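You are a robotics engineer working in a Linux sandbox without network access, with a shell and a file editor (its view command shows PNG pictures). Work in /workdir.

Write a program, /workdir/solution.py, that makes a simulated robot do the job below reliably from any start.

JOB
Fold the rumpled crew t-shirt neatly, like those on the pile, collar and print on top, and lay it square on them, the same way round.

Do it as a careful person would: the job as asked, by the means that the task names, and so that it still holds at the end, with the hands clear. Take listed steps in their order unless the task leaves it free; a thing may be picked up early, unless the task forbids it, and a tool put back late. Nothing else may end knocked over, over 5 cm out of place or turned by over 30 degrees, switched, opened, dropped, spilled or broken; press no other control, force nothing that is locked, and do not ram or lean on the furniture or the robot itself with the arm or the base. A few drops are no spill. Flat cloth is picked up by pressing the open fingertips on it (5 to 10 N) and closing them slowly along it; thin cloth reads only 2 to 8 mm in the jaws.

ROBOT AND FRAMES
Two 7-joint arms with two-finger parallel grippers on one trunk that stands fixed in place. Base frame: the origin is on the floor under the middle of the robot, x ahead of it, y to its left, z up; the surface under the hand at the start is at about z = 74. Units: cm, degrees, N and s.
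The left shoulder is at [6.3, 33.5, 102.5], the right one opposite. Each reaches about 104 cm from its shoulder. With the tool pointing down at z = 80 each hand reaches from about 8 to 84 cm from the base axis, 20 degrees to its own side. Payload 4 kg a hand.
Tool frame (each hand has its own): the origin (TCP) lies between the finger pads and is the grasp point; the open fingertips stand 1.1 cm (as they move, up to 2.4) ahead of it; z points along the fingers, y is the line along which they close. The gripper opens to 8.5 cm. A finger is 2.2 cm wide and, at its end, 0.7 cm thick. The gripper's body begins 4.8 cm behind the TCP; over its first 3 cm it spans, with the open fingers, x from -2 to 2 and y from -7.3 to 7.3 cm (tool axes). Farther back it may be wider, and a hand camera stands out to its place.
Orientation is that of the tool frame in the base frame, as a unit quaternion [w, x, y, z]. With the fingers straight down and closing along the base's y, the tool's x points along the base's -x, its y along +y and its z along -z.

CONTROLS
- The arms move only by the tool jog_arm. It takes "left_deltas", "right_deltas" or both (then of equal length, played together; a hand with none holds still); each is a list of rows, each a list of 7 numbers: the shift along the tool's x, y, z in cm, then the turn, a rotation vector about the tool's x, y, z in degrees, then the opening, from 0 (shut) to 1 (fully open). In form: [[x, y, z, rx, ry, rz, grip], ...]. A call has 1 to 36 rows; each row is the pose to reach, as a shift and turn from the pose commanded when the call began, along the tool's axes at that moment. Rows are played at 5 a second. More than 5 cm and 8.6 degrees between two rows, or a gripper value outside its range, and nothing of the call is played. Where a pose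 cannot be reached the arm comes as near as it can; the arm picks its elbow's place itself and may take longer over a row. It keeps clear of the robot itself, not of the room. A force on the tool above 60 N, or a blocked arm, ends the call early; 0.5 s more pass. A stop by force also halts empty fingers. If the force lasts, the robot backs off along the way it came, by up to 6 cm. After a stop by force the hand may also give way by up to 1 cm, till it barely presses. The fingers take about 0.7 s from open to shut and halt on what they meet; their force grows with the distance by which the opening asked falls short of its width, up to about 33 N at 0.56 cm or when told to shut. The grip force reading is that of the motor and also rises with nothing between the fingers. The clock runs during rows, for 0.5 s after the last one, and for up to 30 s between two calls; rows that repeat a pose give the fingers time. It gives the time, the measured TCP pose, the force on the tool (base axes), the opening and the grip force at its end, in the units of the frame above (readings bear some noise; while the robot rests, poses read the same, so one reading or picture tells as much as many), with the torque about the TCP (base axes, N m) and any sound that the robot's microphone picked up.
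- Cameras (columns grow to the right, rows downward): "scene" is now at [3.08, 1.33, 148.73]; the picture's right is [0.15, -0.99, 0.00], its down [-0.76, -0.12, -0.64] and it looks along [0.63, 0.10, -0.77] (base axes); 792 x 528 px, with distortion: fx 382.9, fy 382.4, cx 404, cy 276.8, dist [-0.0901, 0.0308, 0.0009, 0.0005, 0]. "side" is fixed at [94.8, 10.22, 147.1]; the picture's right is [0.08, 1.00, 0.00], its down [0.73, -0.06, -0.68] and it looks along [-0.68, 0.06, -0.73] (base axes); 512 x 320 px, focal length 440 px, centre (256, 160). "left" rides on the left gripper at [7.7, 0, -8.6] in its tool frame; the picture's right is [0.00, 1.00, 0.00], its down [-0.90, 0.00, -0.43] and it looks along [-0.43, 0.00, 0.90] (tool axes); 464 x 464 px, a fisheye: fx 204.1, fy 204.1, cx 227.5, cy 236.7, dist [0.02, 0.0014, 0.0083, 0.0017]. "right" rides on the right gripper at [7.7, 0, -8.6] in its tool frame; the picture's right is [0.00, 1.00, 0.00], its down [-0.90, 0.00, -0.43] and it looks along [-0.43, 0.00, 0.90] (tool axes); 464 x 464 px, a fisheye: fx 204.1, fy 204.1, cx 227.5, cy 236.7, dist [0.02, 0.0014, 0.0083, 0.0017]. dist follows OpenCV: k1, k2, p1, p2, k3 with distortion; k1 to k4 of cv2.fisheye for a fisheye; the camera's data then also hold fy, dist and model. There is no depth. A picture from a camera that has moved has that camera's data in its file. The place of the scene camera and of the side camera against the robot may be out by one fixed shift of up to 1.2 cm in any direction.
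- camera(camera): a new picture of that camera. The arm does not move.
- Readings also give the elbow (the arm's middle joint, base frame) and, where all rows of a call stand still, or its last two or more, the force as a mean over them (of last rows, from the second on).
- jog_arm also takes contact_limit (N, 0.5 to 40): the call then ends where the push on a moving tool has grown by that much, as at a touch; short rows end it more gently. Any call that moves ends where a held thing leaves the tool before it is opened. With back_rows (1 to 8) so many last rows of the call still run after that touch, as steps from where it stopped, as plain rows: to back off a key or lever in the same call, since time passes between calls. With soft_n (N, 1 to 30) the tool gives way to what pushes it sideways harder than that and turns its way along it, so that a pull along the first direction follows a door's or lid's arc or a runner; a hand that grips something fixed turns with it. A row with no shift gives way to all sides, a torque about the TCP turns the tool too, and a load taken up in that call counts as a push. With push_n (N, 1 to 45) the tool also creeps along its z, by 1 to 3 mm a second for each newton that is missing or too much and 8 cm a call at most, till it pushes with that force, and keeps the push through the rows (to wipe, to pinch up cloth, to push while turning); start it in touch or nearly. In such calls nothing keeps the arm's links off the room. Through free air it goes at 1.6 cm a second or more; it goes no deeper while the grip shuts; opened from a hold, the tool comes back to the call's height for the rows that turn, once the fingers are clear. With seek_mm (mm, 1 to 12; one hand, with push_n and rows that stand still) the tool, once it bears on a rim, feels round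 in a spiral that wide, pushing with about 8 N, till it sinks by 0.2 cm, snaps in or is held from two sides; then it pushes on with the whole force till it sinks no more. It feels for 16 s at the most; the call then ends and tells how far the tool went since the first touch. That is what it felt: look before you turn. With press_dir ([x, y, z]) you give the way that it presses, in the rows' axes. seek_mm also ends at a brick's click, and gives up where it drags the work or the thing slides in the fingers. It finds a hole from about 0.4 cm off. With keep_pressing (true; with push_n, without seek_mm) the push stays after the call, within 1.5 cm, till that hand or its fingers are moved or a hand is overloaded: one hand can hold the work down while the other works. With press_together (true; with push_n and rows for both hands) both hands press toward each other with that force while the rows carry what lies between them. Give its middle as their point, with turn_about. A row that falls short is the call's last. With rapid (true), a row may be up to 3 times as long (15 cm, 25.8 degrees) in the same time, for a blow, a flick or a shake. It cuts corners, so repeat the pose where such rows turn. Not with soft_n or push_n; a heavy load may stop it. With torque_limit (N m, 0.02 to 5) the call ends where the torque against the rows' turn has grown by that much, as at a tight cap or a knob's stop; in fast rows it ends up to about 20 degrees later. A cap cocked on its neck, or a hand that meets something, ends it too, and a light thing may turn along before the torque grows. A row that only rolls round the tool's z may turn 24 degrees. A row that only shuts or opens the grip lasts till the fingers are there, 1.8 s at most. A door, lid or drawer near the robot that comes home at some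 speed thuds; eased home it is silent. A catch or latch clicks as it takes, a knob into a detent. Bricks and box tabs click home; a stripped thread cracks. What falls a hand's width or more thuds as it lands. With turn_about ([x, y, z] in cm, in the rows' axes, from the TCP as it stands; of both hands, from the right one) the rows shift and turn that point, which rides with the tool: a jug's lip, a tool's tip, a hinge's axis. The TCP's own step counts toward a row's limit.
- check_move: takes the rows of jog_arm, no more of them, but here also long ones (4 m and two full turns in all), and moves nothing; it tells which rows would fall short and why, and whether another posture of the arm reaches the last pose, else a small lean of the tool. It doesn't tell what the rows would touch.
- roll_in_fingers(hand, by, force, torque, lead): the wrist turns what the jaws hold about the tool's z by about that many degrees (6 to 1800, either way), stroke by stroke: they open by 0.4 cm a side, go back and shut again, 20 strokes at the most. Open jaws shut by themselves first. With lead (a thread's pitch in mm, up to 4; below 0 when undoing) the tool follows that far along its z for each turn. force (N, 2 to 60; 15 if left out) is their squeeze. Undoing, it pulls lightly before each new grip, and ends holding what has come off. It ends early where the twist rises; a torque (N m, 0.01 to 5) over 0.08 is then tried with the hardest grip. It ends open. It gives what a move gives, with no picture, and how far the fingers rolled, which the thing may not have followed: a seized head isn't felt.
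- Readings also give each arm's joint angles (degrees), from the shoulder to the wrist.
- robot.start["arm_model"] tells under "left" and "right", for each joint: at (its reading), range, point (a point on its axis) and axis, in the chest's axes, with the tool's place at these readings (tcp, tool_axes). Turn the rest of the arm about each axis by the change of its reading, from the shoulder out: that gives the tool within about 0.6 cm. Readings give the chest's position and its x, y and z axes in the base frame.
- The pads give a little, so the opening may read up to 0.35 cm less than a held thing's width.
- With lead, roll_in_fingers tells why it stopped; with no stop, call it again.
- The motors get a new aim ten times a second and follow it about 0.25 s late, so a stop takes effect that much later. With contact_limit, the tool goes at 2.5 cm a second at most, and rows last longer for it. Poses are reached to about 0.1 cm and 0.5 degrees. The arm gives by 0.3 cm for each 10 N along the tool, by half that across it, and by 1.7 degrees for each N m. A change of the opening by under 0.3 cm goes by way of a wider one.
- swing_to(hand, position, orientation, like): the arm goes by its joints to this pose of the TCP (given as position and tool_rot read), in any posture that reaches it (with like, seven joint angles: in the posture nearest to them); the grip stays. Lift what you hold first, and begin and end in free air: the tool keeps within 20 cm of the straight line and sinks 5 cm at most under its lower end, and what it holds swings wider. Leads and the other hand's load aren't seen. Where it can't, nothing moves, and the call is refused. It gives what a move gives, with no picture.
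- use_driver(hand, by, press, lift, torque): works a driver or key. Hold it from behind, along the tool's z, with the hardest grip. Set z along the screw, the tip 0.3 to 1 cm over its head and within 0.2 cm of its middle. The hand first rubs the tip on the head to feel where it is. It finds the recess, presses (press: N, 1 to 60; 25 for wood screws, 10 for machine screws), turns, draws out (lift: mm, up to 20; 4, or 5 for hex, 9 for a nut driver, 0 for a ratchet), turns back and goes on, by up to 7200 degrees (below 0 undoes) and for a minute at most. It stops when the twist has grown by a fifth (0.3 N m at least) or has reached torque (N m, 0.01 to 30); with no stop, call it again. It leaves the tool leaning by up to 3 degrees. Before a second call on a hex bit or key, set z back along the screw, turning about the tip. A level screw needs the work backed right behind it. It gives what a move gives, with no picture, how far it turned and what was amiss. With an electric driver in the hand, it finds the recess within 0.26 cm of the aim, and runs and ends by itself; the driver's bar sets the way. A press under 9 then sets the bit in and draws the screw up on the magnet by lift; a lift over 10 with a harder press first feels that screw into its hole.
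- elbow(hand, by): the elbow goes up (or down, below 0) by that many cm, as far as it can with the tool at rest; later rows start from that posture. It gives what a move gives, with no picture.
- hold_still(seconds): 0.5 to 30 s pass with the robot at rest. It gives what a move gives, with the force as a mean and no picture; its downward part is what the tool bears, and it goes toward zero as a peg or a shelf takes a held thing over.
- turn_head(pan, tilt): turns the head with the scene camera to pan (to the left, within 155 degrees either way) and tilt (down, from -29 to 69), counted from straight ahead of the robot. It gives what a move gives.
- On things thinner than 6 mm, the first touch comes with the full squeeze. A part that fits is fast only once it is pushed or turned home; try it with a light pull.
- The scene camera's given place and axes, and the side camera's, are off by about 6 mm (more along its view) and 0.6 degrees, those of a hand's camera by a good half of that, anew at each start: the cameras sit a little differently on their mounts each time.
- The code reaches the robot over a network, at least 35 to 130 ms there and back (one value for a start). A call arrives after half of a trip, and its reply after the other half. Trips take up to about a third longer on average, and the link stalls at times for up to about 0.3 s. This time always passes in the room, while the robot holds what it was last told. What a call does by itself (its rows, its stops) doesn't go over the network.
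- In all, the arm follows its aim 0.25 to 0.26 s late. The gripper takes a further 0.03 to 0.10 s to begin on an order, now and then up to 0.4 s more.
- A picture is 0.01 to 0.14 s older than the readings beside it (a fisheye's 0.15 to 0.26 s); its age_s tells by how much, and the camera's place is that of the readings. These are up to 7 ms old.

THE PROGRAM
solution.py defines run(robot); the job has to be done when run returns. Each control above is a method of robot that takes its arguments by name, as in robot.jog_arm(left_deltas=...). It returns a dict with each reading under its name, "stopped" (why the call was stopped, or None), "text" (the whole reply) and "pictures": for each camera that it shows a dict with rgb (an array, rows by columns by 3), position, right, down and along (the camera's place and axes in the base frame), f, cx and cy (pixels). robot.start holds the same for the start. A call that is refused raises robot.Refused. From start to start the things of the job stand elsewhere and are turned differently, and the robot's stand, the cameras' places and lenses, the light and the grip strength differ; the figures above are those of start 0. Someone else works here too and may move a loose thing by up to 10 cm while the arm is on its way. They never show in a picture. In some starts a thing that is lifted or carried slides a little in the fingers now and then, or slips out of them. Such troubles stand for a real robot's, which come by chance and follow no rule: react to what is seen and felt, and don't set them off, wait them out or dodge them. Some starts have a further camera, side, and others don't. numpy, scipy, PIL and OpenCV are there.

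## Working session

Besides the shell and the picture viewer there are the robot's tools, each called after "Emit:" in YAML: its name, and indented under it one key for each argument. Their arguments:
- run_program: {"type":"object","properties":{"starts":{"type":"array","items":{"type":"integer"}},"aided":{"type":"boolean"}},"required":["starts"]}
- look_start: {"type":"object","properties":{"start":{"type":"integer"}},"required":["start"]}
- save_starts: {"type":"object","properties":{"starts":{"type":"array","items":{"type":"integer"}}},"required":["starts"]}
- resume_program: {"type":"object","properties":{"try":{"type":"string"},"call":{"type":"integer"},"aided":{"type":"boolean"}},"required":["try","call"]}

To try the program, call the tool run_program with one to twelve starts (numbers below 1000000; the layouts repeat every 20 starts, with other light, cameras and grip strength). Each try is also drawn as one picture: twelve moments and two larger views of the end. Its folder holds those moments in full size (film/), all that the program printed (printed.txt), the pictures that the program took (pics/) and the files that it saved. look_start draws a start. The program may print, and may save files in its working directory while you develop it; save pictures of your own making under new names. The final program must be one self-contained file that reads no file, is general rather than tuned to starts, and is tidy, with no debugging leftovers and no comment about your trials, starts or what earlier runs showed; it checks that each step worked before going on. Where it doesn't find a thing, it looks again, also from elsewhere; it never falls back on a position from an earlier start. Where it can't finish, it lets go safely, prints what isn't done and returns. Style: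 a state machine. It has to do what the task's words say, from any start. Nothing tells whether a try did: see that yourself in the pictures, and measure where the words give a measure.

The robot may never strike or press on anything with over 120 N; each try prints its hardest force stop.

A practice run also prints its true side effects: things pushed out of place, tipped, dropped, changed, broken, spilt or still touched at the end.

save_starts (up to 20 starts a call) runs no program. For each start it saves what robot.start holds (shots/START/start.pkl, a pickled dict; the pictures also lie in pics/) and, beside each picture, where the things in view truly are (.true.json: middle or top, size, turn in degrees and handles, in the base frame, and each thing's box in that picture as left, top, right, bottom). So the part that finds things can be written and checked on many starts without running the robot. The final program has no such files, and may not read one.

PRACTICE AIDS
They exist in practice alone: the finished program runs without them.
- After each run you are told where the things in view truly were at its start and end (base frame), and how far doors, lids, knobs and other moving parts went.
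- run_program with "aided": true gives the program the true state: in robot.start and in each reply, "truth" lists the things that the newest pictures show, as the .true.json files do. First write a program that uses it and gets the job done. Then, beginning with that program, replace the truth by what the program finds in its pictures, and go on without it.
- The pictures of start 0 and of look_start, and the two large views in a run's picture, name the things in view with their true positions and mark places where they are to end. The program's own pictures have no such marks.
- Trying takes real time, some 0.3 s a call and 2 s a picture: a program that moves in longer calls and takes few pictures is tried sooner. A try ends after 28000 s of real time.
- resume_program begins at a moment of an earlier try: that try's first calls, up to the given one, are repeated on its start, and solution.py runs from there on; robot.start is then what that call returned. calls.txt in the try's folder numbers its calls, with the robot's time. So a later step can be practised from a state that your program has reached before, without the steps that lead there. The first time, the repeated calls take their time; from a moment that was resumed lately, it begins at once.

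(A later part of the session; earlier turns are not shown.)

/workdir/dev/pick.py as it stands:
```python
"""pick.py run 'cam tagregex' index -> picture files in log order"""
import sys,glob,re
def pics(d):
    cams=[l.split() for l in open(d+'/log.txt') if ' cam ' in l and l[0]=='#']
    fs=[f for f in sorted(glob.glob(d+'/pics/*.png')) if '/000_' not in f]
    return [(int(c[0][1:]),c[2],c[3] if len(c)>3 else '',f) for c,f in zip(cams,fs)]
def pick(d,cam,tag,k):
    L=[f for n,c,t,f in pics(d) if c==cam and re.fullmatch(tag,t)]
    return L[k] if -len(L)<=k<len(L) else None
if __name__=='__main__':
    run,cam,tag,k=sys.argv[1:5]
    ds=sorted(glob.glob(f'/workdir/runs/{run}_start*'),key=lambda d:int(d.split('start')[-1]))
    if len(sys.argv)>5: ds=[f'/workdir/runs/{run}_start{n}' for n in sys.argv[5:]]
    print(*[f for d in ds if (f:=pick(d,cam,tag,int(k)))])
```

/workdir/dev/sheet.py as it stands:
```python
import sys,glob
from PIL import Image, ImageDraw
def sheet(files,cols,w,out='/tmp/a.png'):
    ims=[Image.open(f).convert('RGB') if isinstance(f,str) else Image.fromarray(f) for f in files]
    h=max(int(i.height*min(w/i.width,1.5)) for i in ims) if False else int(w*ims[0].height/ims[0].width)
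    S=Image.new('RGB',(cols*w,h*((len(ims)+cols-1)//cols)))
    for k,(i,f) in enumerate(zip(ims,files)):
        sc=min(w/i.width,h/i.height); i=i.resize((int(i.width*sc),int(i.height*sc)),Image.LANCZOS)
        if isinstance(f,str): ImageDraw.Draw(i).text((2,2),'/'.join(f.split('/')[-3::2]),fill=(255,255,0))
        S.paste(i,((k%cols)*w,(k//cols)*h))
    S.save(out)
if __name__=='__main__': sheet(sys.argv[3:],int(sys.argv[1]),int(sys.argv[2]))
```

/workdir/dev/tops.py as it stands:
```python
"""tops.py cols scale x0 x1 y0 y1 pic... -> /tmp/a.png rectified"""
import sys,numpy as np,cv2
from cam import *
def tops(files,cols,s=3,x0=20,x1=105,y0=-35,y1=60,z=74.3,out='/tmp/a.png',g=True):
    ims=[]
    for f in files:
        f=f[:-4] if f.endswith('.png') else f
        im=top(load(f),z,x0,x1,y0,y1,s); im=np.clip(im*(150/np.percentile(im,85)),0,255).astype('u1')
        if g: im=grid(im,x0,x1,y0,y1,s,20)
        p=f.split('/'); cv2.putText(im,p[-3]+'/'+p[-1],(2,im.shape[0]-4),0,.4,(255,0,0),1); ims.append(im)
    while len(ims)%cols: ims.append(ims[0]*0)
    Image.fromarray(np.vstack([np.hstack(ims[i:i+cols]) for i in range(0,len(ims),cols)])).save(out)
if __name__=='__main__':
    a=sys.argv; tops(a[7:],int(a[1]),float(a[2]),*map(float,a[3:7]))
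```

View /tmp/a.png

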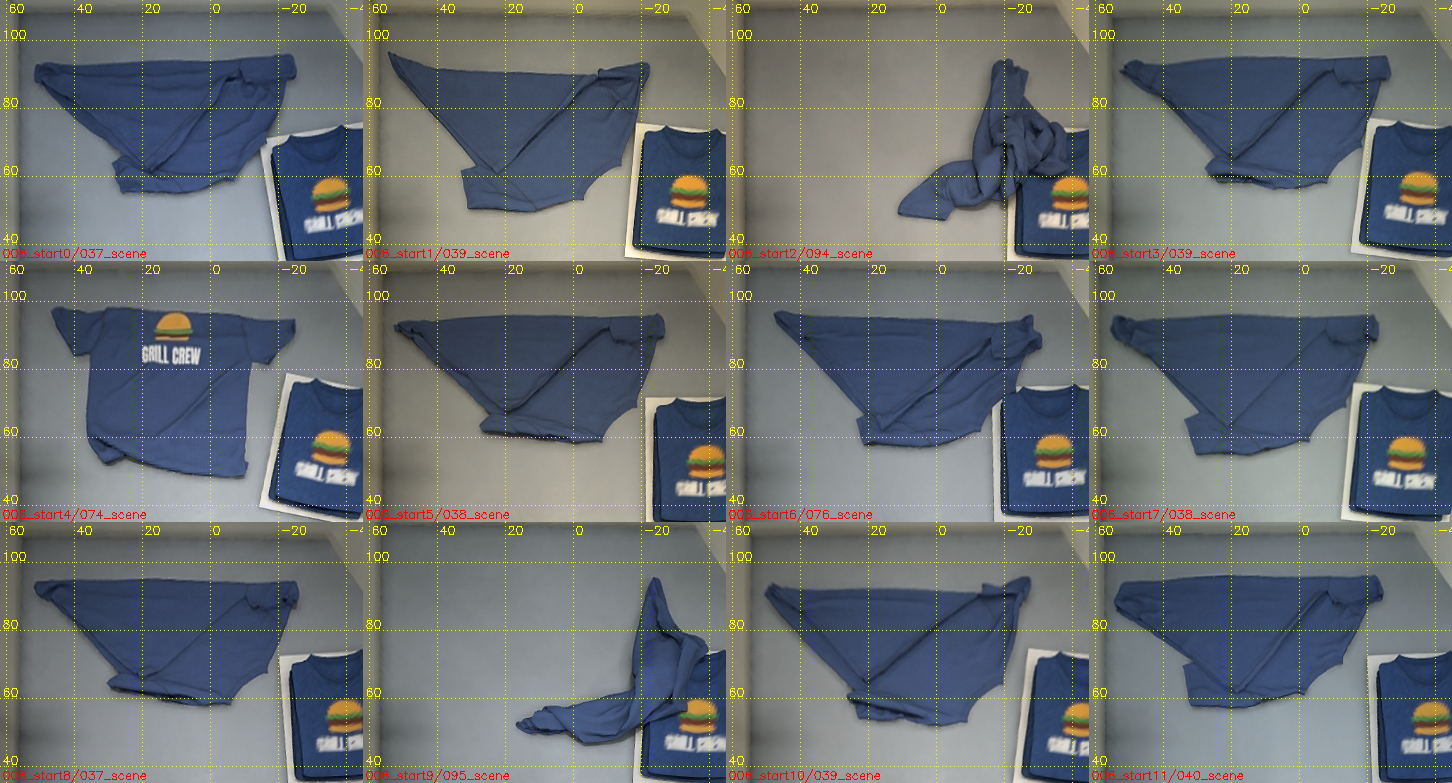

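```bash
cd /workdir/dev; python3 sheet.py 6 260 $(for n in 1 7 11; do for k in 0 1 2; do python3 pick.py 006 scene snap $k $n; done; python3 pick.py 006 left snap 0 $n; python3 pick.py 006 scene snap 3 $n;  python3 pick.py 006 right snap -1 $n; done); cp /tmp/a.png /tmp/b.png; python3 tops.py 3 6 22 102 -20 58 $(python3 pick.py 006 left snap 0 1 7 11); grep -v " cam " ../runs/006_start1/log.txt | sed -E 's/q\[[^]]*\]//g; s/real=[0-9]+//; s/jog_a//' | cut -c1-190 | sed -n '/^collar /,/^collar2/p'
```

```text
collar [58.46, -8.05] 41.63 0.22 orange 0.0 area 2106.62
#31  t=65.2  hover<pinch_pair | l [50.2, 13.6, 91.6] F[0.1, 0.7, -1.4] gap 3.47  | r [75.9, -17.5, 91.4] F[0.0, 0.0, -0.8] gap 3.49  ey=24  
shift [0.42, -0.21] rms 2.54 163
shift [9.86, -3.56] rms 2.52 161
#34  t=67.0  pinch<pinch_pair | l [50.7, 13.3, 77.1] F[0.1, -0.4, -1.0] gap 3.47  | r [78.4, -18.3, 77.6] F[-0.4, -0.2, -0.8] gap 3.49  ey=21  
#35  t=68.1  press<pinch<pinch_pair | l [50.8, 13.3, 76.5] F[-1.0, 1.4, 4.4] gap 3.47  | r [78.6, -18.4, 76.8] F[1.8, -0.1, 0.6] gap 3.49  ey=21  
      own [[95.8, 51.6, 75.0], [63.5, 22.9, 74.6], [92.7, -23.7, 75.1], [53.6, 25.9, 74.1]] neck [60.8, -8.3, 74.2] open 0.61 top 76.9
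#36  t=69.3  press<pinch<pinch_pair | l [50.9, 13.3, 76.5] F[0.5, 1.3, 6.9] gap 3.47  | r [78.7, -18.3, 76.6] F[-0.9, -0.1, 6.3] gap 3.49  ey=21  
      own [[95.8, 51.6, 75.0], [63.5, 22.9, 74.6], [92.7, -23.7, 75.1], [53.6, 25.9, 74.1]] neck [60.8, -8.3, 74.2] open 0.61 top 76.9
#37  t=71.2  press<pinch<pinch_pair | l [51.0, 13.2, 76.6] F[0.7, 0.7, 7.2] gap 0.23  | r [78.8, -18.2, 76.7] F[-0.2, 0.3, 7.2] gap 0.27  ey=21  
      own [[94.3, 52.2, 75.0], [62.8, 22.5, 74.6], [92.9, -23.7, 75.1], [52.9, 25.2, 74.1]] neck [60.8, -8.6, 74.2] open 0.61 top 76.9
pair True [([50.8, 13.3, 76.4], 286), ([78.7, -18.5, 76.6], 158)]
#38  t=76.3  _run_module_as_main | l [68.3, 36.6, 140.0] F[0.3, -0.2, -1.2] gap 0.23  | r [68.1, -4.5, 140.4] F[-0.3, 0.0, -1.0] gap 0.27  ey=33  
      own [[74.6, 38.6, 78.6], [73.9, -0.1, 79.5], [66.6, -6.0, 124.3], [65.1, 36.8, 128.8]] neck [65.5, 14.4, 132.5] open 0.13 top 140.8
#40  t=82.2  _run_module_as_main | l [41.0, 36.2, 77.6] F[-0.1, 0.2, 0.3] gap 0.23  | r [40.8, -4.7, 77.3] F[0.0, -0.4, -0.3] gap 0.27  ey=35  
      own [[96.8, 36.5, 74.2], [96.8, 0.5, 75.0], [48.9, -12.2, 74.1], [48.3, 37.6, 74.1]] neck [34.4, 14.1, 74.2] open 0.82 top 77.6
#43  t=84.7  _run_module_as_main | l [40.9, 23.5, 78.4] F[0.7, -0.6, 0.0] gap 0.23  | r [41.0, 8.5, 78.2] F[0.2, 1.0, 0.4] gap 0.27  ey=47  
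      own [[95.8, 37.3, 74.3], [95.2, -0.1, 75.1], [43.7, -6.1, 74.9], [45.8, 33.6, 74.1]] neck [34.0, 13.8, 74.2] open 0.66 top 78.9
#46  t=86.8  release | l [41.0, 29.1, 89.0] F[-0.3, -0.4, 0.5] gap 3.51  | r [41.1, 2.8, 89.0] F[0.9, -0.9, -0.4] gap 3.47  ey=45  
      own [[95.8, 37.3, 74.2], [95.2, -0.1, 75.1], [43.7, -6.1, 74.9], [45.8, 33.6, 74.1]] neck [34.0, 13.8, 74.2] open 0.66 top 78.2
#47  t=90.5  park | l [48.1, 40.2, 123.9] F[-0.2, 0.6, -0.8] gap 3.51  | r [50.0, -36.8, 120.0] F[0.2, -0.2, -0.3] gap 3.47  ey=37  
collar2 [38.96, 30.46] -48.57 0.35
```

View /tmp/b.png

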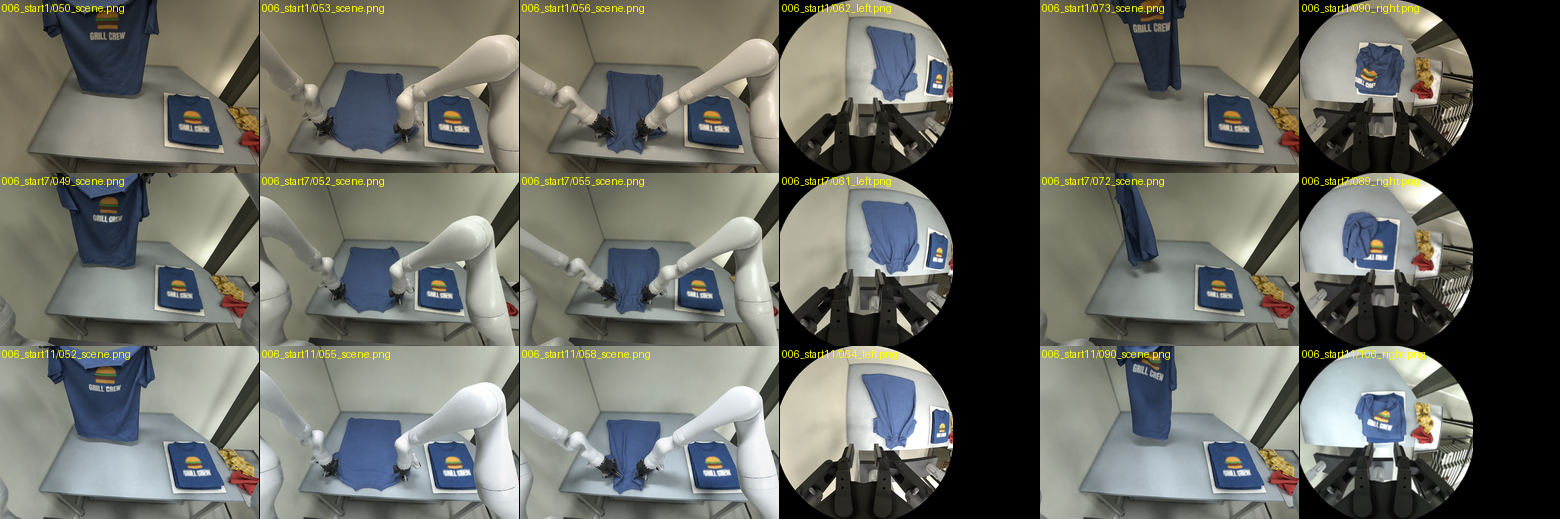

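View /tmp/a.png

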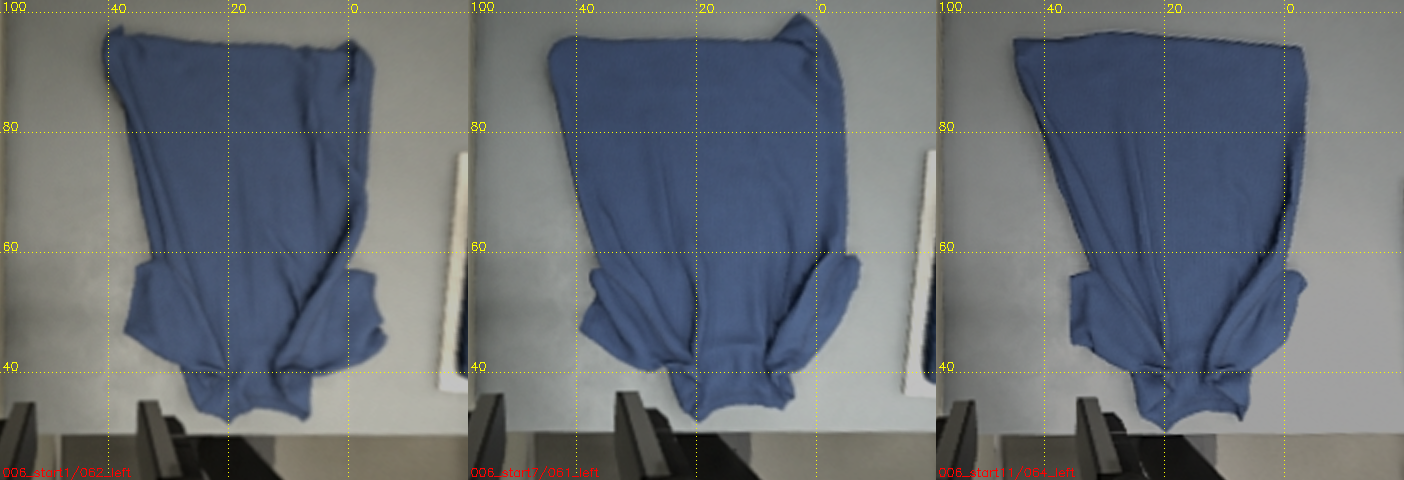

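```bash
cd /workdir; ls; ls dev; wc -l dev/*.py; cat dev/p1_eyes.py
```

```text
dev
pics
runs
shots
solution.py
start0
cam.py
devhooks.py
e1.py
e2.py
e3.py
e4.py
fake.py
kin.py
lib.py
log.txt
mk3.py
mk4.py
p1_eyes.py
p1_old.py
p2_arms.py
p2_old.py
pick.py
pin.py
sheet.py
t1.py
t2.py
t3.py
t4.py
t5.py
t6.py
t7.py
tops.py
   34 dev/cam.py
   24 dev/devhooks.py
   13 dev/e1.py
   34 dev/e2.py
  138 dev/e3.py
  118 dev/e4.py
   52 dev/fake.py
   28 dev/kin.py
   83 dev/lib.py
    8 dev/mk3.py
    8 dev/mk4.py
  193 dev/p1_eyes.py
  158 dev/p1_old.py
  165 dev/p2_arms.py
  125 dev/p2_old.py
   14 dev/pick.py
   10 dev/pin.py
   12 dev/sheet.py
   16 dev/t1.py
    8 dev/t2.py
   14 dev/t3.py
   21 dev/t4.py
    7 dev/t5.py
    8 dev/t6.py
    9 dev/t7.py
   14 dev/tops.py
 1314 total
import cv2
import numpy as np
from scipy import ndimage, optimize
from scipy.spatial.transform import Rotation

HANDS = ("left", "right")
SIDE = {"left": 1, "right": -1}
OTHER = {"left": "right", "right": "left"}
TABLE_Z, PILE_Z = 74.0, 78.7
PILE_SIZE = (27.0, 34.5)

# ---------------------------------------------------------------- charts: the table seen from above

CELL = 0.25
ORIGIN = np.array([10.0, -70.0])
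GRID = ORIGIN + CELL * np.stack(np.mgrid[:420, :540], -1)
WORK_AREA = np.all((GRID > [22, -57]) & (GRID < [108, 57]), axis=-1)


def unit(v):
    return np.asarray(v, float) / (np.linalg.norm(v) + 1e-9)


def heading(v):
    return float(np.degrees(np.arctan2(v[1], v[0])))


def toward(angle):
    return np.array([np.cos(np.radians(angle)), np.sin(np.radians(angle))])


def sample(chart, points):
    cells = np.moveaxis((np.asarray(points) - ORIGIN) / CELL, -1, 0)
    return ndimage.map_coordinates(chart, cells, order=1, mode="nearest")


def depth_inside(mask):
    """Distance to the outline in cm: above 0 inside the mask, below 0 outside."""
    inside, outside = ndimage.distance_transform_edt(mask), ndimage.distance_transform_edt(~mask)
    return ndimage.gaussian_filter(np.where(mask, inside - 0.5, 0.5 - outside), 1.0) * CELL


def area(mask):
    return float(mask.sum()) * CELL ** 2


def blobs(mask, least):
    """The connected parts of a chart that cover at least so many square cm, largest first."""
    labels, count = ndimage.label(mask)
    sizes = np.bincount(labels.ravel(), minlength=count + 1)
    return [labels == i for i in np.argsort(-sizes) if i and sizes[i] * CELL ** 2 >= least]


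def outline(mask):
    rings = cv2.findContours(mask.astype(np.uint8), cv2.RETR_EXTERNAL, cv2.CHAIN_APPROX_NONE)[0]
    return ORIGIN + CELL * max(rings, key=len)[:, 0, ::-1]


class Frame:
    """Axes on a shirt: v runs from the collar to the hem, u to the left of v."""

    def __init__(self, origin, angle):
        self.origin, self.angle = np.array(origin, float), float(angle)
        self.v, self.u = toward(angle), toward(angle + 90)

    def world(self, uv):
        return self.origin + np.asarray(uv, float) @ np.array([self.u, self.v])

    def local(self, points):
        return (np.asarray(points, float) - self.origin) @ np.array([self.u, self.v]).T


class View:
    """One picture, sorted by colour into blue cloth, orange print and bare surface."""

    def __init__(self, picture, cast):
        self.cam = picture
        rgb = cv2.GaussianBlur(picture["rgb"].astype(np.float32), (0, 0), 0.7) + 6
        self.blue = np.log(rgb[..., 2] / rgb[..., 0]) - cast
        self.light = rgb.mean(-1)

    @staticmethod
    def cast_of(picture):
        """The camera's colour cast, from the brightest part of a picture of the table."""
        rgb = picture["rgb"].reshape(-1, 3).astype(float) + 6
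        rgb = rgb[rgb.sum(1) >= np.percentile(rgb.sum(1), 80)]
        return float(np.median(np.log(rgb[:, 2] / rgb[:, 0])))

    def project(self, points):
        cam = self.cam
        offset = np.asarray(points, float) - cam["position"]
        x, y, z = (offset @ np.asarray(cam[axis]) for axis in ("right", "down", "along"))
        k = cam.get("dist", np.zeros(5))
        if cam.get("model") == "fisheye":
            radius = np.hypot(x, y) + 1e-9
            angle = np.arctan2(radius, z)
            bent = angle * np.polyval([k[3], k[2], k[1], k[0], 1], angle ** 2)
            a, b = x / radius * bent, y / radius * bent
            seen = bent * cam["f"] < 0.47 * self.light.shape[0]
        else:
            x, y = x / np.maximum(z, 1), y / np.maximum(z, 1)
            r2 = x * x + y * y
            gain = np.polyval([k[4], k[1], k[0], 1], r2)
            a = x * gain + 2 * k[2] * x * y + k[3] * (r2 + 2 * x * x)
            b = y * gain + 2 * k[3] * x * y + k[2] * (r2 + 2 * y * y)
            seen = (z > 1) & (r2 < 3)
        col, row = a * cam["f"] + cam["cx"], b * cam.get("fy", cam["f"]) + cam["cy"]
        seen &= (col > 0) & (row > 0) & (col < self.light.shape[1] - 1) & (row < self.light.shape[0] - 1)
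        return col.astype(np.float32), row.astype(np.float32), seen

    def classes(self, points):
        """Masks of cloth (print included), orange print and bare surface at a grid of points in space."""
        col, row, seen = self.project(points)
        blue, light = (cv2.remap(image, col, row, cv2.INTER_LINEAR) for image in (self.blue, self.light))
        cloth = ndimage.binary_opening(seen & (blue > 0.27) & (light > 14))
        orange = ndimage.binary_opening(seen & (blue < -0.55) & (light > 40), iterations=2)
        orange &= ndimage.binary_dilation(cloth, iterations=20)
        bare = seen & (np.abs(blue) < 0.25)
        if bare.any():
            bare &= light > 0.4 * np.percentile(light[bare], 90)
        cloth = ndimage.binary_fill_holes(cloth | ndimage.binary_dilation(orange, iterations=2))
        return cloth, orange, bare & ~cloth

    def chart(self, z):
        return self.classes(np.dstack([GRID, np.full(GRID.shape[:2], z)]))


class Shape:
    """The shirt as one view shows it on the table; the pile and what it hides count as unseen."""

    def __init__(self, view, pile, z=TABLE_Z + 0.3):
        cloth, orange, bare = view.chart(z)
        eye = np.asarray(view.cam["position"])
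        for level in (z, PILE_Z):
            uv = np.abs(pile.local(eye[:2] + (GRID - eye[:2]) * (eye[2] - level) / (eye[2] - z)))
            clear = (uv[..., 0] > PILE_SIZE[0] / 2 + 1.8) | (uv[..., 1] > PILE_SIZE[1] / 2 + 2.2)
            cloth, bare = cloth & clear, bare & clear
        self.parts = blobs(cloth & WORK_AREA, 20)
        self.mask = self.parts[0] if self.parts else np.zeros_like(cloth)
        self.print_area = area(orange & self.mask)
        gap, nearest = ndimage.distance_transform_edt(~(self.mask | bare), return_indices=True)
        self.depth = depth_inside(self.mask[tuple(nearest)])
        self.unseen = ndimage.gaussian_filter((gap * CELL > 0.8).astype(float), 2)

    def edge_near(self, point):
        """The point of the outline that is nearest to a point."""
        ring = outline(self.mask)
        return ring[np.argmin(np.linalg.norm(ring - point, axis=1))]

    def tip_near(self, point, direction, radius):
        """The end of the cloth in a direction within a circle, or None."""
        cloth = GRID[np.any([self.mask, *self.parts], axis=0) & (np.linalg.norm(GRID - point, axis=-1) < radius)]
        if len(cloth) < 30:
            return None
        ahead = cloth @ direction
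        tip = cloth[ahead > ahead.max() - 1.5].mean(0)
        return tip + direction * (ahead.max() - tip @ direction)


# ---------------------------------------------------------------- finding the collar

NECK_HALF, NECK_DIP, SHOULDER_SLOPE = 7.0, 1.8, 0.48


def collar_line(u):
    """The shirt's upper outline: the dip of the neck between two sloping shoulders."""
    u = np.abs(u)
    return np.where(u < NECK_HALF, NECK_DIP * (1 - (u / NECK_HALF) ** 2), (u - NECK_HALF) * SHOULDER_SLOPE)


def find_collar(shape, reach=15.0):
    """The frame at the neck that fits the outline best, and its misfit in cm."""
    u = np.linspace(-reach, reach, int(2 * reach) + 1)
    edge = np.c_[u, collar_line(u)]
    weight = np.where(np.abs(u) <= NECK_HALF + 1, 1.0, 0.5)
    chest = np.array([[a, b] for a in (-9, 0, 9) for b in (8, 14)], float)

    def misfit(pose):
        frame = Frame(pose[:2], pose[2])
        points = frame.world(edge)
        unseen = sample(shape.unseen, points)
        return np.r_[weight * (1 - unseen) * sample(shape.depth, points), 0.5 * weight * unseen,
                     np.minimum(sample(shape.depth, frame.world(chest)) - 2, 0)]

    ring = outline(shape.mask)[::3]
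    guesses = []
    for a, b, point in zip(np.roll(ring, 9, 0), np.roll(ring, -9, 0), ring):
        angle = heading(b - a) + 90
        guesses.append(np.r_[point - NECK_DIP * toward(angle), angle])
    guesses.sort(key=lambda pose: np.sum(misfit(pose) ** 2))
    best = min((optimize.least_squares(misfit, pose, x_scale=[1, 1, 5], diff_step=1e-3, max_nfev=20)
                for pose in guesses[:12]), key=lambda fit: fit.cost)
    return Frame(best.x[:2], (best.x[2] + 180) % 360 - 180), float(np.sqrt(2 * best.cost / np.sum(weight ** 2)))
```

```bash
cd /workdir; cat dev/p2_arms.py; cat dev/devhooks.py; cat dev/mk4.py
```

```text
# ---------------------------------------------------------------- moving the arms

SHOULDER = {hand: np.array([6.0, 33.2 * SIDE[hand], 102.5]) for hand in HANDS}
WRIST_TO_TCP, WRIST_REACH = 31.0, 68.5
FINGERS_DOWN = Rotation.from_quat([0, 1, 0, 0])
FULL_GAP, TIP_AHEAD, TIP_HALF_WIDTH = 8.5, 2.4, 1.1
ELBOW_LIMIT_Y = 45.0


def at(xy, z):
    return np.array([xy[0], xy[1], z], float)


def leaned(lean):
    """The turn that tips downward fingers toward the level vector lean, by its length in degrees."""
    return Rotation.from_rotvec([lean[1], -lean[0], 0], degrees=True)


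def reach_lean(hand, position):
    """The least outward lean with which the arm comfortably reaches a place."""
    offset = np.asarray(position) - SHOULDER[hand]
    distance = np.linalg.norm(offset)
    corner = (distance ** 2 + WRIST_TO_TCP ** 2 - WRIST_REACH ** 2) / (2 * WRIST_TO_TCP * distance)
    lean = np.degrees(np.arctan2(np.hypot(*offset[:2]), -offset[2]) - np.arccos(np.clip(corner, -1, 0.96)))
    return max(0.0, lean, 1.35 * (position[2] - 112)) * unit(offset[:2])


class Pose:
    """A hand's place, its yaw (at 180 the camera is on the far side), finger gap and lean.

    What is left out stays as it is; a lean left out follows from the reach.
    """

    def __init__(self, position=None, yaw=None, gap=None, lean=None):
        self.position, self.yaw, self.gap, self.lean = position, yaw, gap, lean

    def after(self, old, hand):
        position = old.position if self.position is None else np.asarray(self.position, float)
        lean = old.lean if self.position is None else reach_lean(hand, position)
        return Pose(position, old.yaw if self.yaw is None else self.yaw, old.gap if self.gap is None else self.gap,
                    lean if self.lean is None else np.asarray(self.lean, float))

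    def rotation(self):
        return leaned(self.lean) * Rotation.from_euler("z", self.yaw, degrees=True) * FINGERS_DOWN

    def raised(self, by):
        """The same pose, drawn back along the fingers."""
        return Pose(self.position - by * self.rotation().apply([0, 0, 1]), self.yaw, self.gap, self.lean)

    def blend(self, goal, share, hand):
        position = self.position + share * (goal.position - self.position)
        extra = [pose.lean - reach_lean(hand, pose.position) for pose in (self, goal)]
        return Pose(position, self.yaw + share * (goal.yaw - self.yaw), goal.gap,
                    reach_lean(hand, position) + (1 - share) * extra[0] + share * extra[1])


def touch_pose(hand, point, yaw, gap, level=TABLE_Z):
    """A pose with both fingertips on a surface, as near to this yaw as the reach allows, or None."""
    for change in sorted(range(-90, 91, 10), key=abs):
        square = toward(yaw + change)
        square *= np.sign(square @ (point - SHOULDER[hand][:2]))
        for angle in range(0, 39, 2):
            sin, cos = np.sin(np.radians(angle)), np.cos(np.radians(angle))
            pose = Pose(at(point - 1.2 * sin * square, level + TIP_AHEAD * cos + TIP_HALF_WIDTH * sin),
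                        yaw + change, gap, angle * square)
            if np.linalg.norm(pose.raised(WRIST_TO_TCP).position - SHOULDER[hand]) <= WRIST_REACH + angle / 15:
                return pose
    return None


def nearest_yaw(closing, usual):
    """Of the two yaws that close the fingers along this heading, the one nearer to the usual one."""
    return (closing - usual) % 180 + usual - 90


class Arms:
    """Straight moves of one or both hands, and pinching cloth."""

    def __init__(self, robot):
        self.robot, self.reading = robot, robot.start
        self.gap = dict.fromkeys(HANDS, FULL_GAP)

    def take(self, reading):
        self.reading = reading
        return reading

    def position(self, hand):
        return np.array(self.reading[hand + "_position"], float)

    def rotation(self, hand):
        return Rotation.from_quat(np.roll(self.reading[hand + "_tool_rot"], -1))

    def force(self, hand):
        return np.array(self.reading[hand + "_ft_force"], float)

    def pose(self, hand):
        fingers = self.rotation(hand).apply([0, 0, 1])
        lean = np.degrees(np.arccos(np.clip(-fingers[2], -1, 1))) * unit(fingers[:2])
        yaw = heading((leaned(lean).inv() * self.rotation(hand)).apply([-1, 0, 0])) % 360
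        return Pose(self.position(hand), yaw, self.gap[hand], lean)

    def holds(self, hand):
        return self.gap[hand] == 0 and self.reading[hand + "_finger_gap"] > 0.08

    def swing(self, hand, pose, posture):
        pose = pose.after(self.pose(hand), hand)
        self.take(self.robot.swing_to(hand=hand, position=pose.position.tolist(), like=posture,
                                      orientation=np.roll(pose.rotation().as_quat(), 1).tolist()))

    def move(self, *legs, step=4.5, **options):
        """Play legs like {"left": Pose(...)} one after another; tells whether they ran to the end."""
        hands = [hand for hand in HANDS if any(hand in leg for leg in legs)]
        now, path = {hand: self.pose(hand) for hand in hands}, []
        for leg in legs:
            goal = {hand: leg.get(hand, Pose()).after(now[hand], hand) for hand in hands}
            path += self.steps(now, goal, step)
            now = goal
        for first in range(0, len(path), 36):
            batch = path[first:first + 36]
            rows = {hand + "_deltas": [self.row(hand, poses[hand]) for poses in batch] for hand in hands}
            if self.take(self.robot.jog_arm(**rows, **options))["stopped"]:
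                return False
            self.gap.update({hand: batch[-1][hand].gap for hand in hands})
        return True

    @staticmethod
    def steps(start, goal, step):
        """Poses from start to goal, spaced so that no row shifts or turns too far."""
        marks, effort = np.linspace(0, 1, 31), np.full(30, 1e-6)
        for hand in start:
            poses = [start[hand].blend(goal[hand], share, hand) for share in marks]
            shifts = np.linalg.norm(np.diff([pose.position for pose in poses], axis=0), axis=1)
            turns = Rotation.concatenate([pose.rotation() for pose in poses])
            effort = np.maximum.reduce([effort, shifts / step, np.degrees((turns[:-1].inv() * turns[1:]).magnitude()) / 7.5])
        total = np.r_[0, np.cumsum(effort)]
        shares = np.interp(np.linspace(0, total[-1], int(np.ceil(total[-1])) + 1)[1:], total, marks)
        return [{hand: start[hand].blend(goal[hand], share, hand) for hand in start} for share in shares]

    def row(self, hand, pose):
        back = self.rotation(hand).inv()
        return [*back.apply(pose.position - self.position(hand)).tolist(),
                *(back * pose.rotation()).as_rotvec(degrees=True).tolist(), float(pose.gap) / FULL_GAP]

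    def tuck_elbow(self):
        """Keep the left elbow up and away from the wall."""
        if self.reading["left_elbow"][1] > ELBOW_LIMIT_Y:
            self.take(self.robot.elbow(hand="left", by=15))

    def pinch(self, poses, clear=1.0):
        """Press the open fingertips on the cloth and close them along it; tells whether all hold."""
        def press(shares):
            self.take(self.robot.jog_arm(push_n=7, **{
                hand + "_deltas": [[0, 0, 0, 0, 0, 0, share * pose.gap / FULL_GAP] for share in shares]
                for hand, pose in poses.items()}))

        if not self.move({hand: pose.raised(clear) for hand, pose in poses.items()}):
            return False
        for _ in range(4):
            press([1, 1, 1])
            if all(self.force(hand)[2] > 4 for hand in poses):
                break
        press([1, 0])
        self.gap.update(dict.fromkeys(poses, 0.0))
        return all(self.holds(hand) for hand in poses)

# ---- development hooks
import time,sys,traceback
from PIL import Image
LOG=open('log.txt','w')
def log(*a): print(*[np.round(x,2).tolist() if isinstance(x,(np.ndarray,float)) else x for x in a],file=LOG,flush=True)
class Logged:
    def __init__(s,robot):
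        s._r=robot; s.start=robot.start; s.Refused=robot.Refused; s.t0=time.time(); s.T=None; s.n=0
    def __getattr__(s,name):
        def call(**kw):
            L=getattr(s._r,name)(**kw); s.n+=1
            f=sys._getframe(1); names=[]
            while f and len(names)<6: names.append(f.f_code.co_name); f=f.f_back
            tag='<'.join(n for n in names if n not in('move','run','work','<module>','<genexpr>','<dictcomp>','_run_code','look','_run_module_code','run_path'))[:40]
            if name=='camera': log(f"#{s.n} cam {kw['camera']} {tag}")
            elif name!='check_move':
                log(f"#{s.n} {name[:5]} t={L['clock']:.1f} real={time.time()-s.t0:.0f} {tag}",*[f"| {h[0]} {np.round(L[h+'_position'],1).tolist()} F{L[h+'_ft_force']} gap {L[h+'_finger_gap']} q{[int(v) for v in L[h+'_joint angles']]}" for h in HANDS], f"ey={L['left_elbow'][1]:.0f}",('STOP '+L['stopped']) if L['stopped'] else '', 'SHORT '+L['text'][:200].replace('\n',' ') if any(w in L.get('text','') for w in('short','reach','clear of')) else '')
            for t in L.get('truth') or []:
                if 'neck' in t:
                    if name!='camera' and t!=s.T: log('      own',t['own_corners'],'neck',t['neck'],'open',t['lies_open'],'top',t['top_z'])
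                    s.T=t
            return L
        return call
import pickle
V={}
A,B,C,D=(12.5,6.,90,4.5),(11,4.8,0,6),(12,5.,45,5),(10,7.5,90,3.5)
spec=[(0,22,A,0),(1,22,B,0),(2,22,C,0),(3,22,D,0),(4,22,A,1),(5,22,B,1),(6,22,C,1),(7,20,A,0),(8,24,A,0),(9,24,B,0),(10,20,C,0),(11,22,D,1)]
for n,U,pin,hem in spec:
    f=pickle.load(open(f'../shots/{n}/start.pkl','rb'))['pictures']['scene']['f']; assert f not in V
    V[f]=dict(n=n,U=U,pin=pin,hem=hem)
open('../solution.py','w').write(''.join(open(x).read() for x in('p1_eyes.py','p2_arms.py','devhooks.py','e4.py'))+f'\nVARIANTS={V}\n')
```

```bash
cd /workdir; cat dev/e4.py
```

```text
PARK={'left':Pose((48,40,124),180),'right':Pose((50,-37,120),180)}
POST={'left':[-12,8,-3,68,0,100,0],'right':[-25,15,-20,70,5,95,0]}
INWARD={'left':270,'right':90}
def abreast(x,y,z,span,yaws=(None,None),inward=None):
    return {h:Pose((x,y+SIDE[h]*span/2,z),yaw,None,None if inward is None else (0,-SIDE[h]*inward)) for h,yaw in zip(HANDS,yaws)}
def tips_at(h,p,yaw):
    q=Pose(np.array(p,float),yaw,None,reach_lean(h,p)).raised(TIP_AHEAD); return q
class Exp:
    def __init__(s,robot,V):
        s.robot=robot; s.a=Arms(robot); s.V=V
        s.cast={c:View.cast_of(p) for c,p in robot.start['pictures'].items()}
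    def look(s,c='scene'):
        return View(s.robot.camera(camera=c)['pictures'][c],s.cast[c])
    def snap(s,*cams):
        for c in cams:
            if c in s.cast: s.look(c)
    def shape(s,c='scene',z=TABLE_Z+.3): return Shape(s.look(c),s.pile,z)
    def find_pile(s):
        cloth,orange,_=s.look('right').chart(PILE_Z)
        m=max(blobs(cloth,600),key=lambda b:(b&orange).sum())
        (cx,cy),(w,h),ang=cv2.minAreaRect(outline(m).astype('f4'))
        if h>w: w,h,ang=h,w,ang+90
        s.pile=Frame((cx,cy),(ang-90)%180+90); log('pile',cx,cy,w,h,s.pile.angle)
    def hover(s,poses,by=15):
        s.a.move({h:p.raised(by) for h,p in poses.items()}); s.a.tuck_elbow()
    def shift(s,h,far,xy,radius=15):
        near=s.shape(h); P=outline(near.mask)
        P=P[(np.linalg.norm(P-xy,axis=1)<radius)&(sample(near.unseen,P)<.1)&(sample(far.unseen,P)<.3)]
        if len(P)<20: log('no edge'); return np.zeros(2)
        fit=optimize.least_squares(lambda d:np.r_[sample(far.depth,P-d)-.12,d*.5],np.zeros(2)+.01,loss='soft_l1',f_scale=.4)
        log('shift',fit.x,'rms',np.sqrt(np.mean(fit.fun[:-2]**2)),len(P)); return fit.x if np.linalg.norm(fit.x)<4 else np.zeros(2)
    def pinch_tip(s,h,p,d,inset,gap=4.):
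        yaw=nearest_yaw(heading(d),180+heading(p-SHOULDER[h][:2]))
        s.hover({h:touch_pose(h,p,yaw,gap)})
        q=s.shape(h,TABLE_Z+1).tip_near(p,d,5); log('tip',p,q)
        return s.a.pinch({h:touch_pose(h,q-inset*d,yaw,gap)})
    def pinch_pair(s,far,T,gap):
        s.hover({h:touch_pose(h,p,yaw,gap) for h,(p,yaw) in T.items()})
        poses={h:touch_pose(h,p+s.shift(h,far,p),yaw,gap) for h,(p,yaw) in T.items()}
        ok=s.a.pinch(poses); log('pair',ok,[(p.position.round(1).tolist(),round(p.yaw)) for p in poses.values()]); return ok
    def release(s,hands,gap=4):
        a=s.a; a.move(*[{h:Pose(gap=gap) for h in hands}]*2,{h:Pose(a.pose(h).raised(12).position,lean=a.pose(h).lean) for h in hands})
    def park(s):
        s.a.move(PARK); s.a.tuck_elbow()
    def stage1(s):
        a=s.a
        views=[s.look(c) for c in('scene',*HANDS)]
        low,high=(np.all([Shape(v,s.pile,TABLE_Z+z).mask for v in views],0) for z in(.3,7))
        c=GRID[high if area(high)>30 else low].mean(0); P=GRID[low]; p=P[np.argmax(np.linalg.norm(P-c,axis=1))]; d=unit(p-c); log('heap',c,p)
        h,o='right','left'
        if not s.pinch_tip(h,p,d,1.5): return log('first pinch missed')
        for k in range(4):
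            top=np.array([54,14 if h=='right' else 8,150.])
            a.move({h:Pose(at(a.position(h),95))},{h:Pose(top,180+20*SIDE[o]),o:Pose(PARK[o].position,180,4)},{h:Pose(at([56,-18 if h=='right' else 40],119),180)})
            sh=s.shape(); d=np.array([0,SIDE[o]*1.]); P=GRID[np.any(sh.parts,axis=0)&(GRID[...,0]<76)]; p=P[np.argmax(P@d)]
            d=unit(unit(p-P[np.linalg.norm(P-p,axis=1)<6].mean(0))+d)
            if not s.pinch_tip(o,p,d,1.2): return log('second pinch missed')
            span=np.linalg.norm(a.position(h)-a.position(o))
            def line(span): return abreast(54,min(14,45-span/2),126,span,(180,180))
            a.move({o:Pose(at(a.position(o),90))},line(span))
            def pull(): return (a.force('right')[1]-a.force('left')[1])/2
            while pull()<2.2 and span<78 and a.holds('left') and a.holds('right'):
                span+=np.clip(66-span,3.5,6); a.move(line(span))
            log('span',span,pull())
            if span>=73.5: break
            s.release([h],6); a.move({h:PARK[h]}); h,o=o,h
        span-=max(0,pull()-1.2)*.8; y=50-span/2
        a.tuck_elbow()
        a.move(abreast(52,y-3,116,span),abreast(84,y,82,span),abreast(90,y,77.5,span))
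        s.release(HANDS,5); s.park(); return True
    def work(s):
        a=s.a; V=s.V
        for h in HANDS: a.swing(h,PARK[h],POST[h])
        a.take(s.robot.turn_head(pan=3,tilt=46))
        s.find_pile()
        if not s.stage1(): return
        sh=s.shape(); F,e=find_collar(sh); log('collar',F.origin,F.angle,e,'orange',sh.print_area,'area',area(sh.mask))
        if e>.4: return
        U=V['U']; T={}
        for h in HANDS:
            n=F.angle-SIDE[h]*26
            T[h]=(F.world([SIDE[h]*U,collar_line(U)])+1.2*toward(n),INWARD[h]+n)
        if not s.pinch_pair(sh,T,3.5): return
        span=np.linalg.norm(a.position('left')-a.position('right'))-1.; y=16; yaws=(270,90)
        a.move({h:Pose(at(a.position(h),100)) for h in HANDS},abreast(68,y,141,span,yaws))
        s.snap('scene')
        a.move(abreast(86,y,139,span),abreast(90,y,128,span),abreast(46,y,86,span,(255,105)),abreast(41,y,82,span),abreast(41,y,77.3,span))
        s.snap('scene','side')
        W=14.; w=span/2-W
        a.move(*[abreast(41,y,76.8+z,2*(W+k*w),inward=i) for k,z,i in((.6,.5*w,6),(0,.72*w,14),(-.6,.55*w,22),(-1.,1.5,28))],step=2.5)
        s.snap('scene','side')
        s.release(HANDS,3.5); s.park()
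        sh=s.shape(); s.snap('left')
        if V['hem']:
            P=GRID[sh.mask&(np.abs(GRID[...,0]-79)<.5)]; yl,yr=P[:,1].max()-1.2,P[:,1].min()+1.2; log('hem',yl,yr)
            if s.pinch_pair(sh,{'left':(np.array([79,yl]),180),'right':(np.array([79,yr]),180)},3.5):
                half=(a.position('left')[1]-a.position('right')[1])/2; yc=a.position('left')[1]-half; w=half-W; L={h:a.pose(h).lean for h in HANDS}
                a.move(*[{h:Pose((79,yc+SIDE[h]*(W+k*w),76.8+z),None,None,reach_lean(h,(79,yc+SIDE[h]*(W+k*w),77))+[0,-SIDE[h]*i]) for h in HANDS} for k,z,i in((.6,.5*w,3),(0,.72*w,7),(-.6,.55*w,12),(-1.,1.8,17))],step=2.5)
            s.release(HANDS,3); s.park(); sh=s.shape(); s.snap('left')
        F,e=find_collar(sh,12); log('collar2',F.origin,F.angle,e)
        if e>.45 or np.linalg.norm(F.origin-[33,y])>5: F=Frame((33,y),0); log('nominal frame')
        u,v,phi,gap=V['pin']
        T={h:(F.world([SIDE[h]*u,v]),INWARD[h]+F.angle-SIDE[h]*phi) for h in HANDS}
        if not s.pinch_pair(sh,T,gap): log('pins missed')
        span=np.linalg.norm(a.position('left')-a.position('right'))+V.get('taut',0)
        yaws=[INWARD[h]-SIDE[h]*max(phi,15) for h in HANDS]
        def over(v,z): return {h:tips_at(h,at(s.pile.world([-SIDE[h]*span/2,v]),PILE_Z+z),yaw+s.pile.angle-180) for h,yaw in zip(HANDS,yaws)}
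        a.move(abreast(44,y,98,span,yaws),abreast(64,y-4,146,span)); s.snap('scene','side')
        a.move(over(-12,68),step=3.5); a.take(s.robot.hold_still(seconds=1.)); s.snap('scene','side')
        a.move(over(-12,61),over(19,31),step=3); s.snap('side')
        a.move(over(17,26),over(-9,6),over(-12.5,3),step=3); s.snap('scene','side')
        s.release(HANDS,3.5); s.park()
        s.snap('scene','side','right')
def run(robot):
    V=VARIANTS.get(robot.start['pictures']['scene']['f']); log(V)
    try: Exp(Logged(robot),V).work()
    except Exception: log(traceback.format_exc()); print('crash')
```

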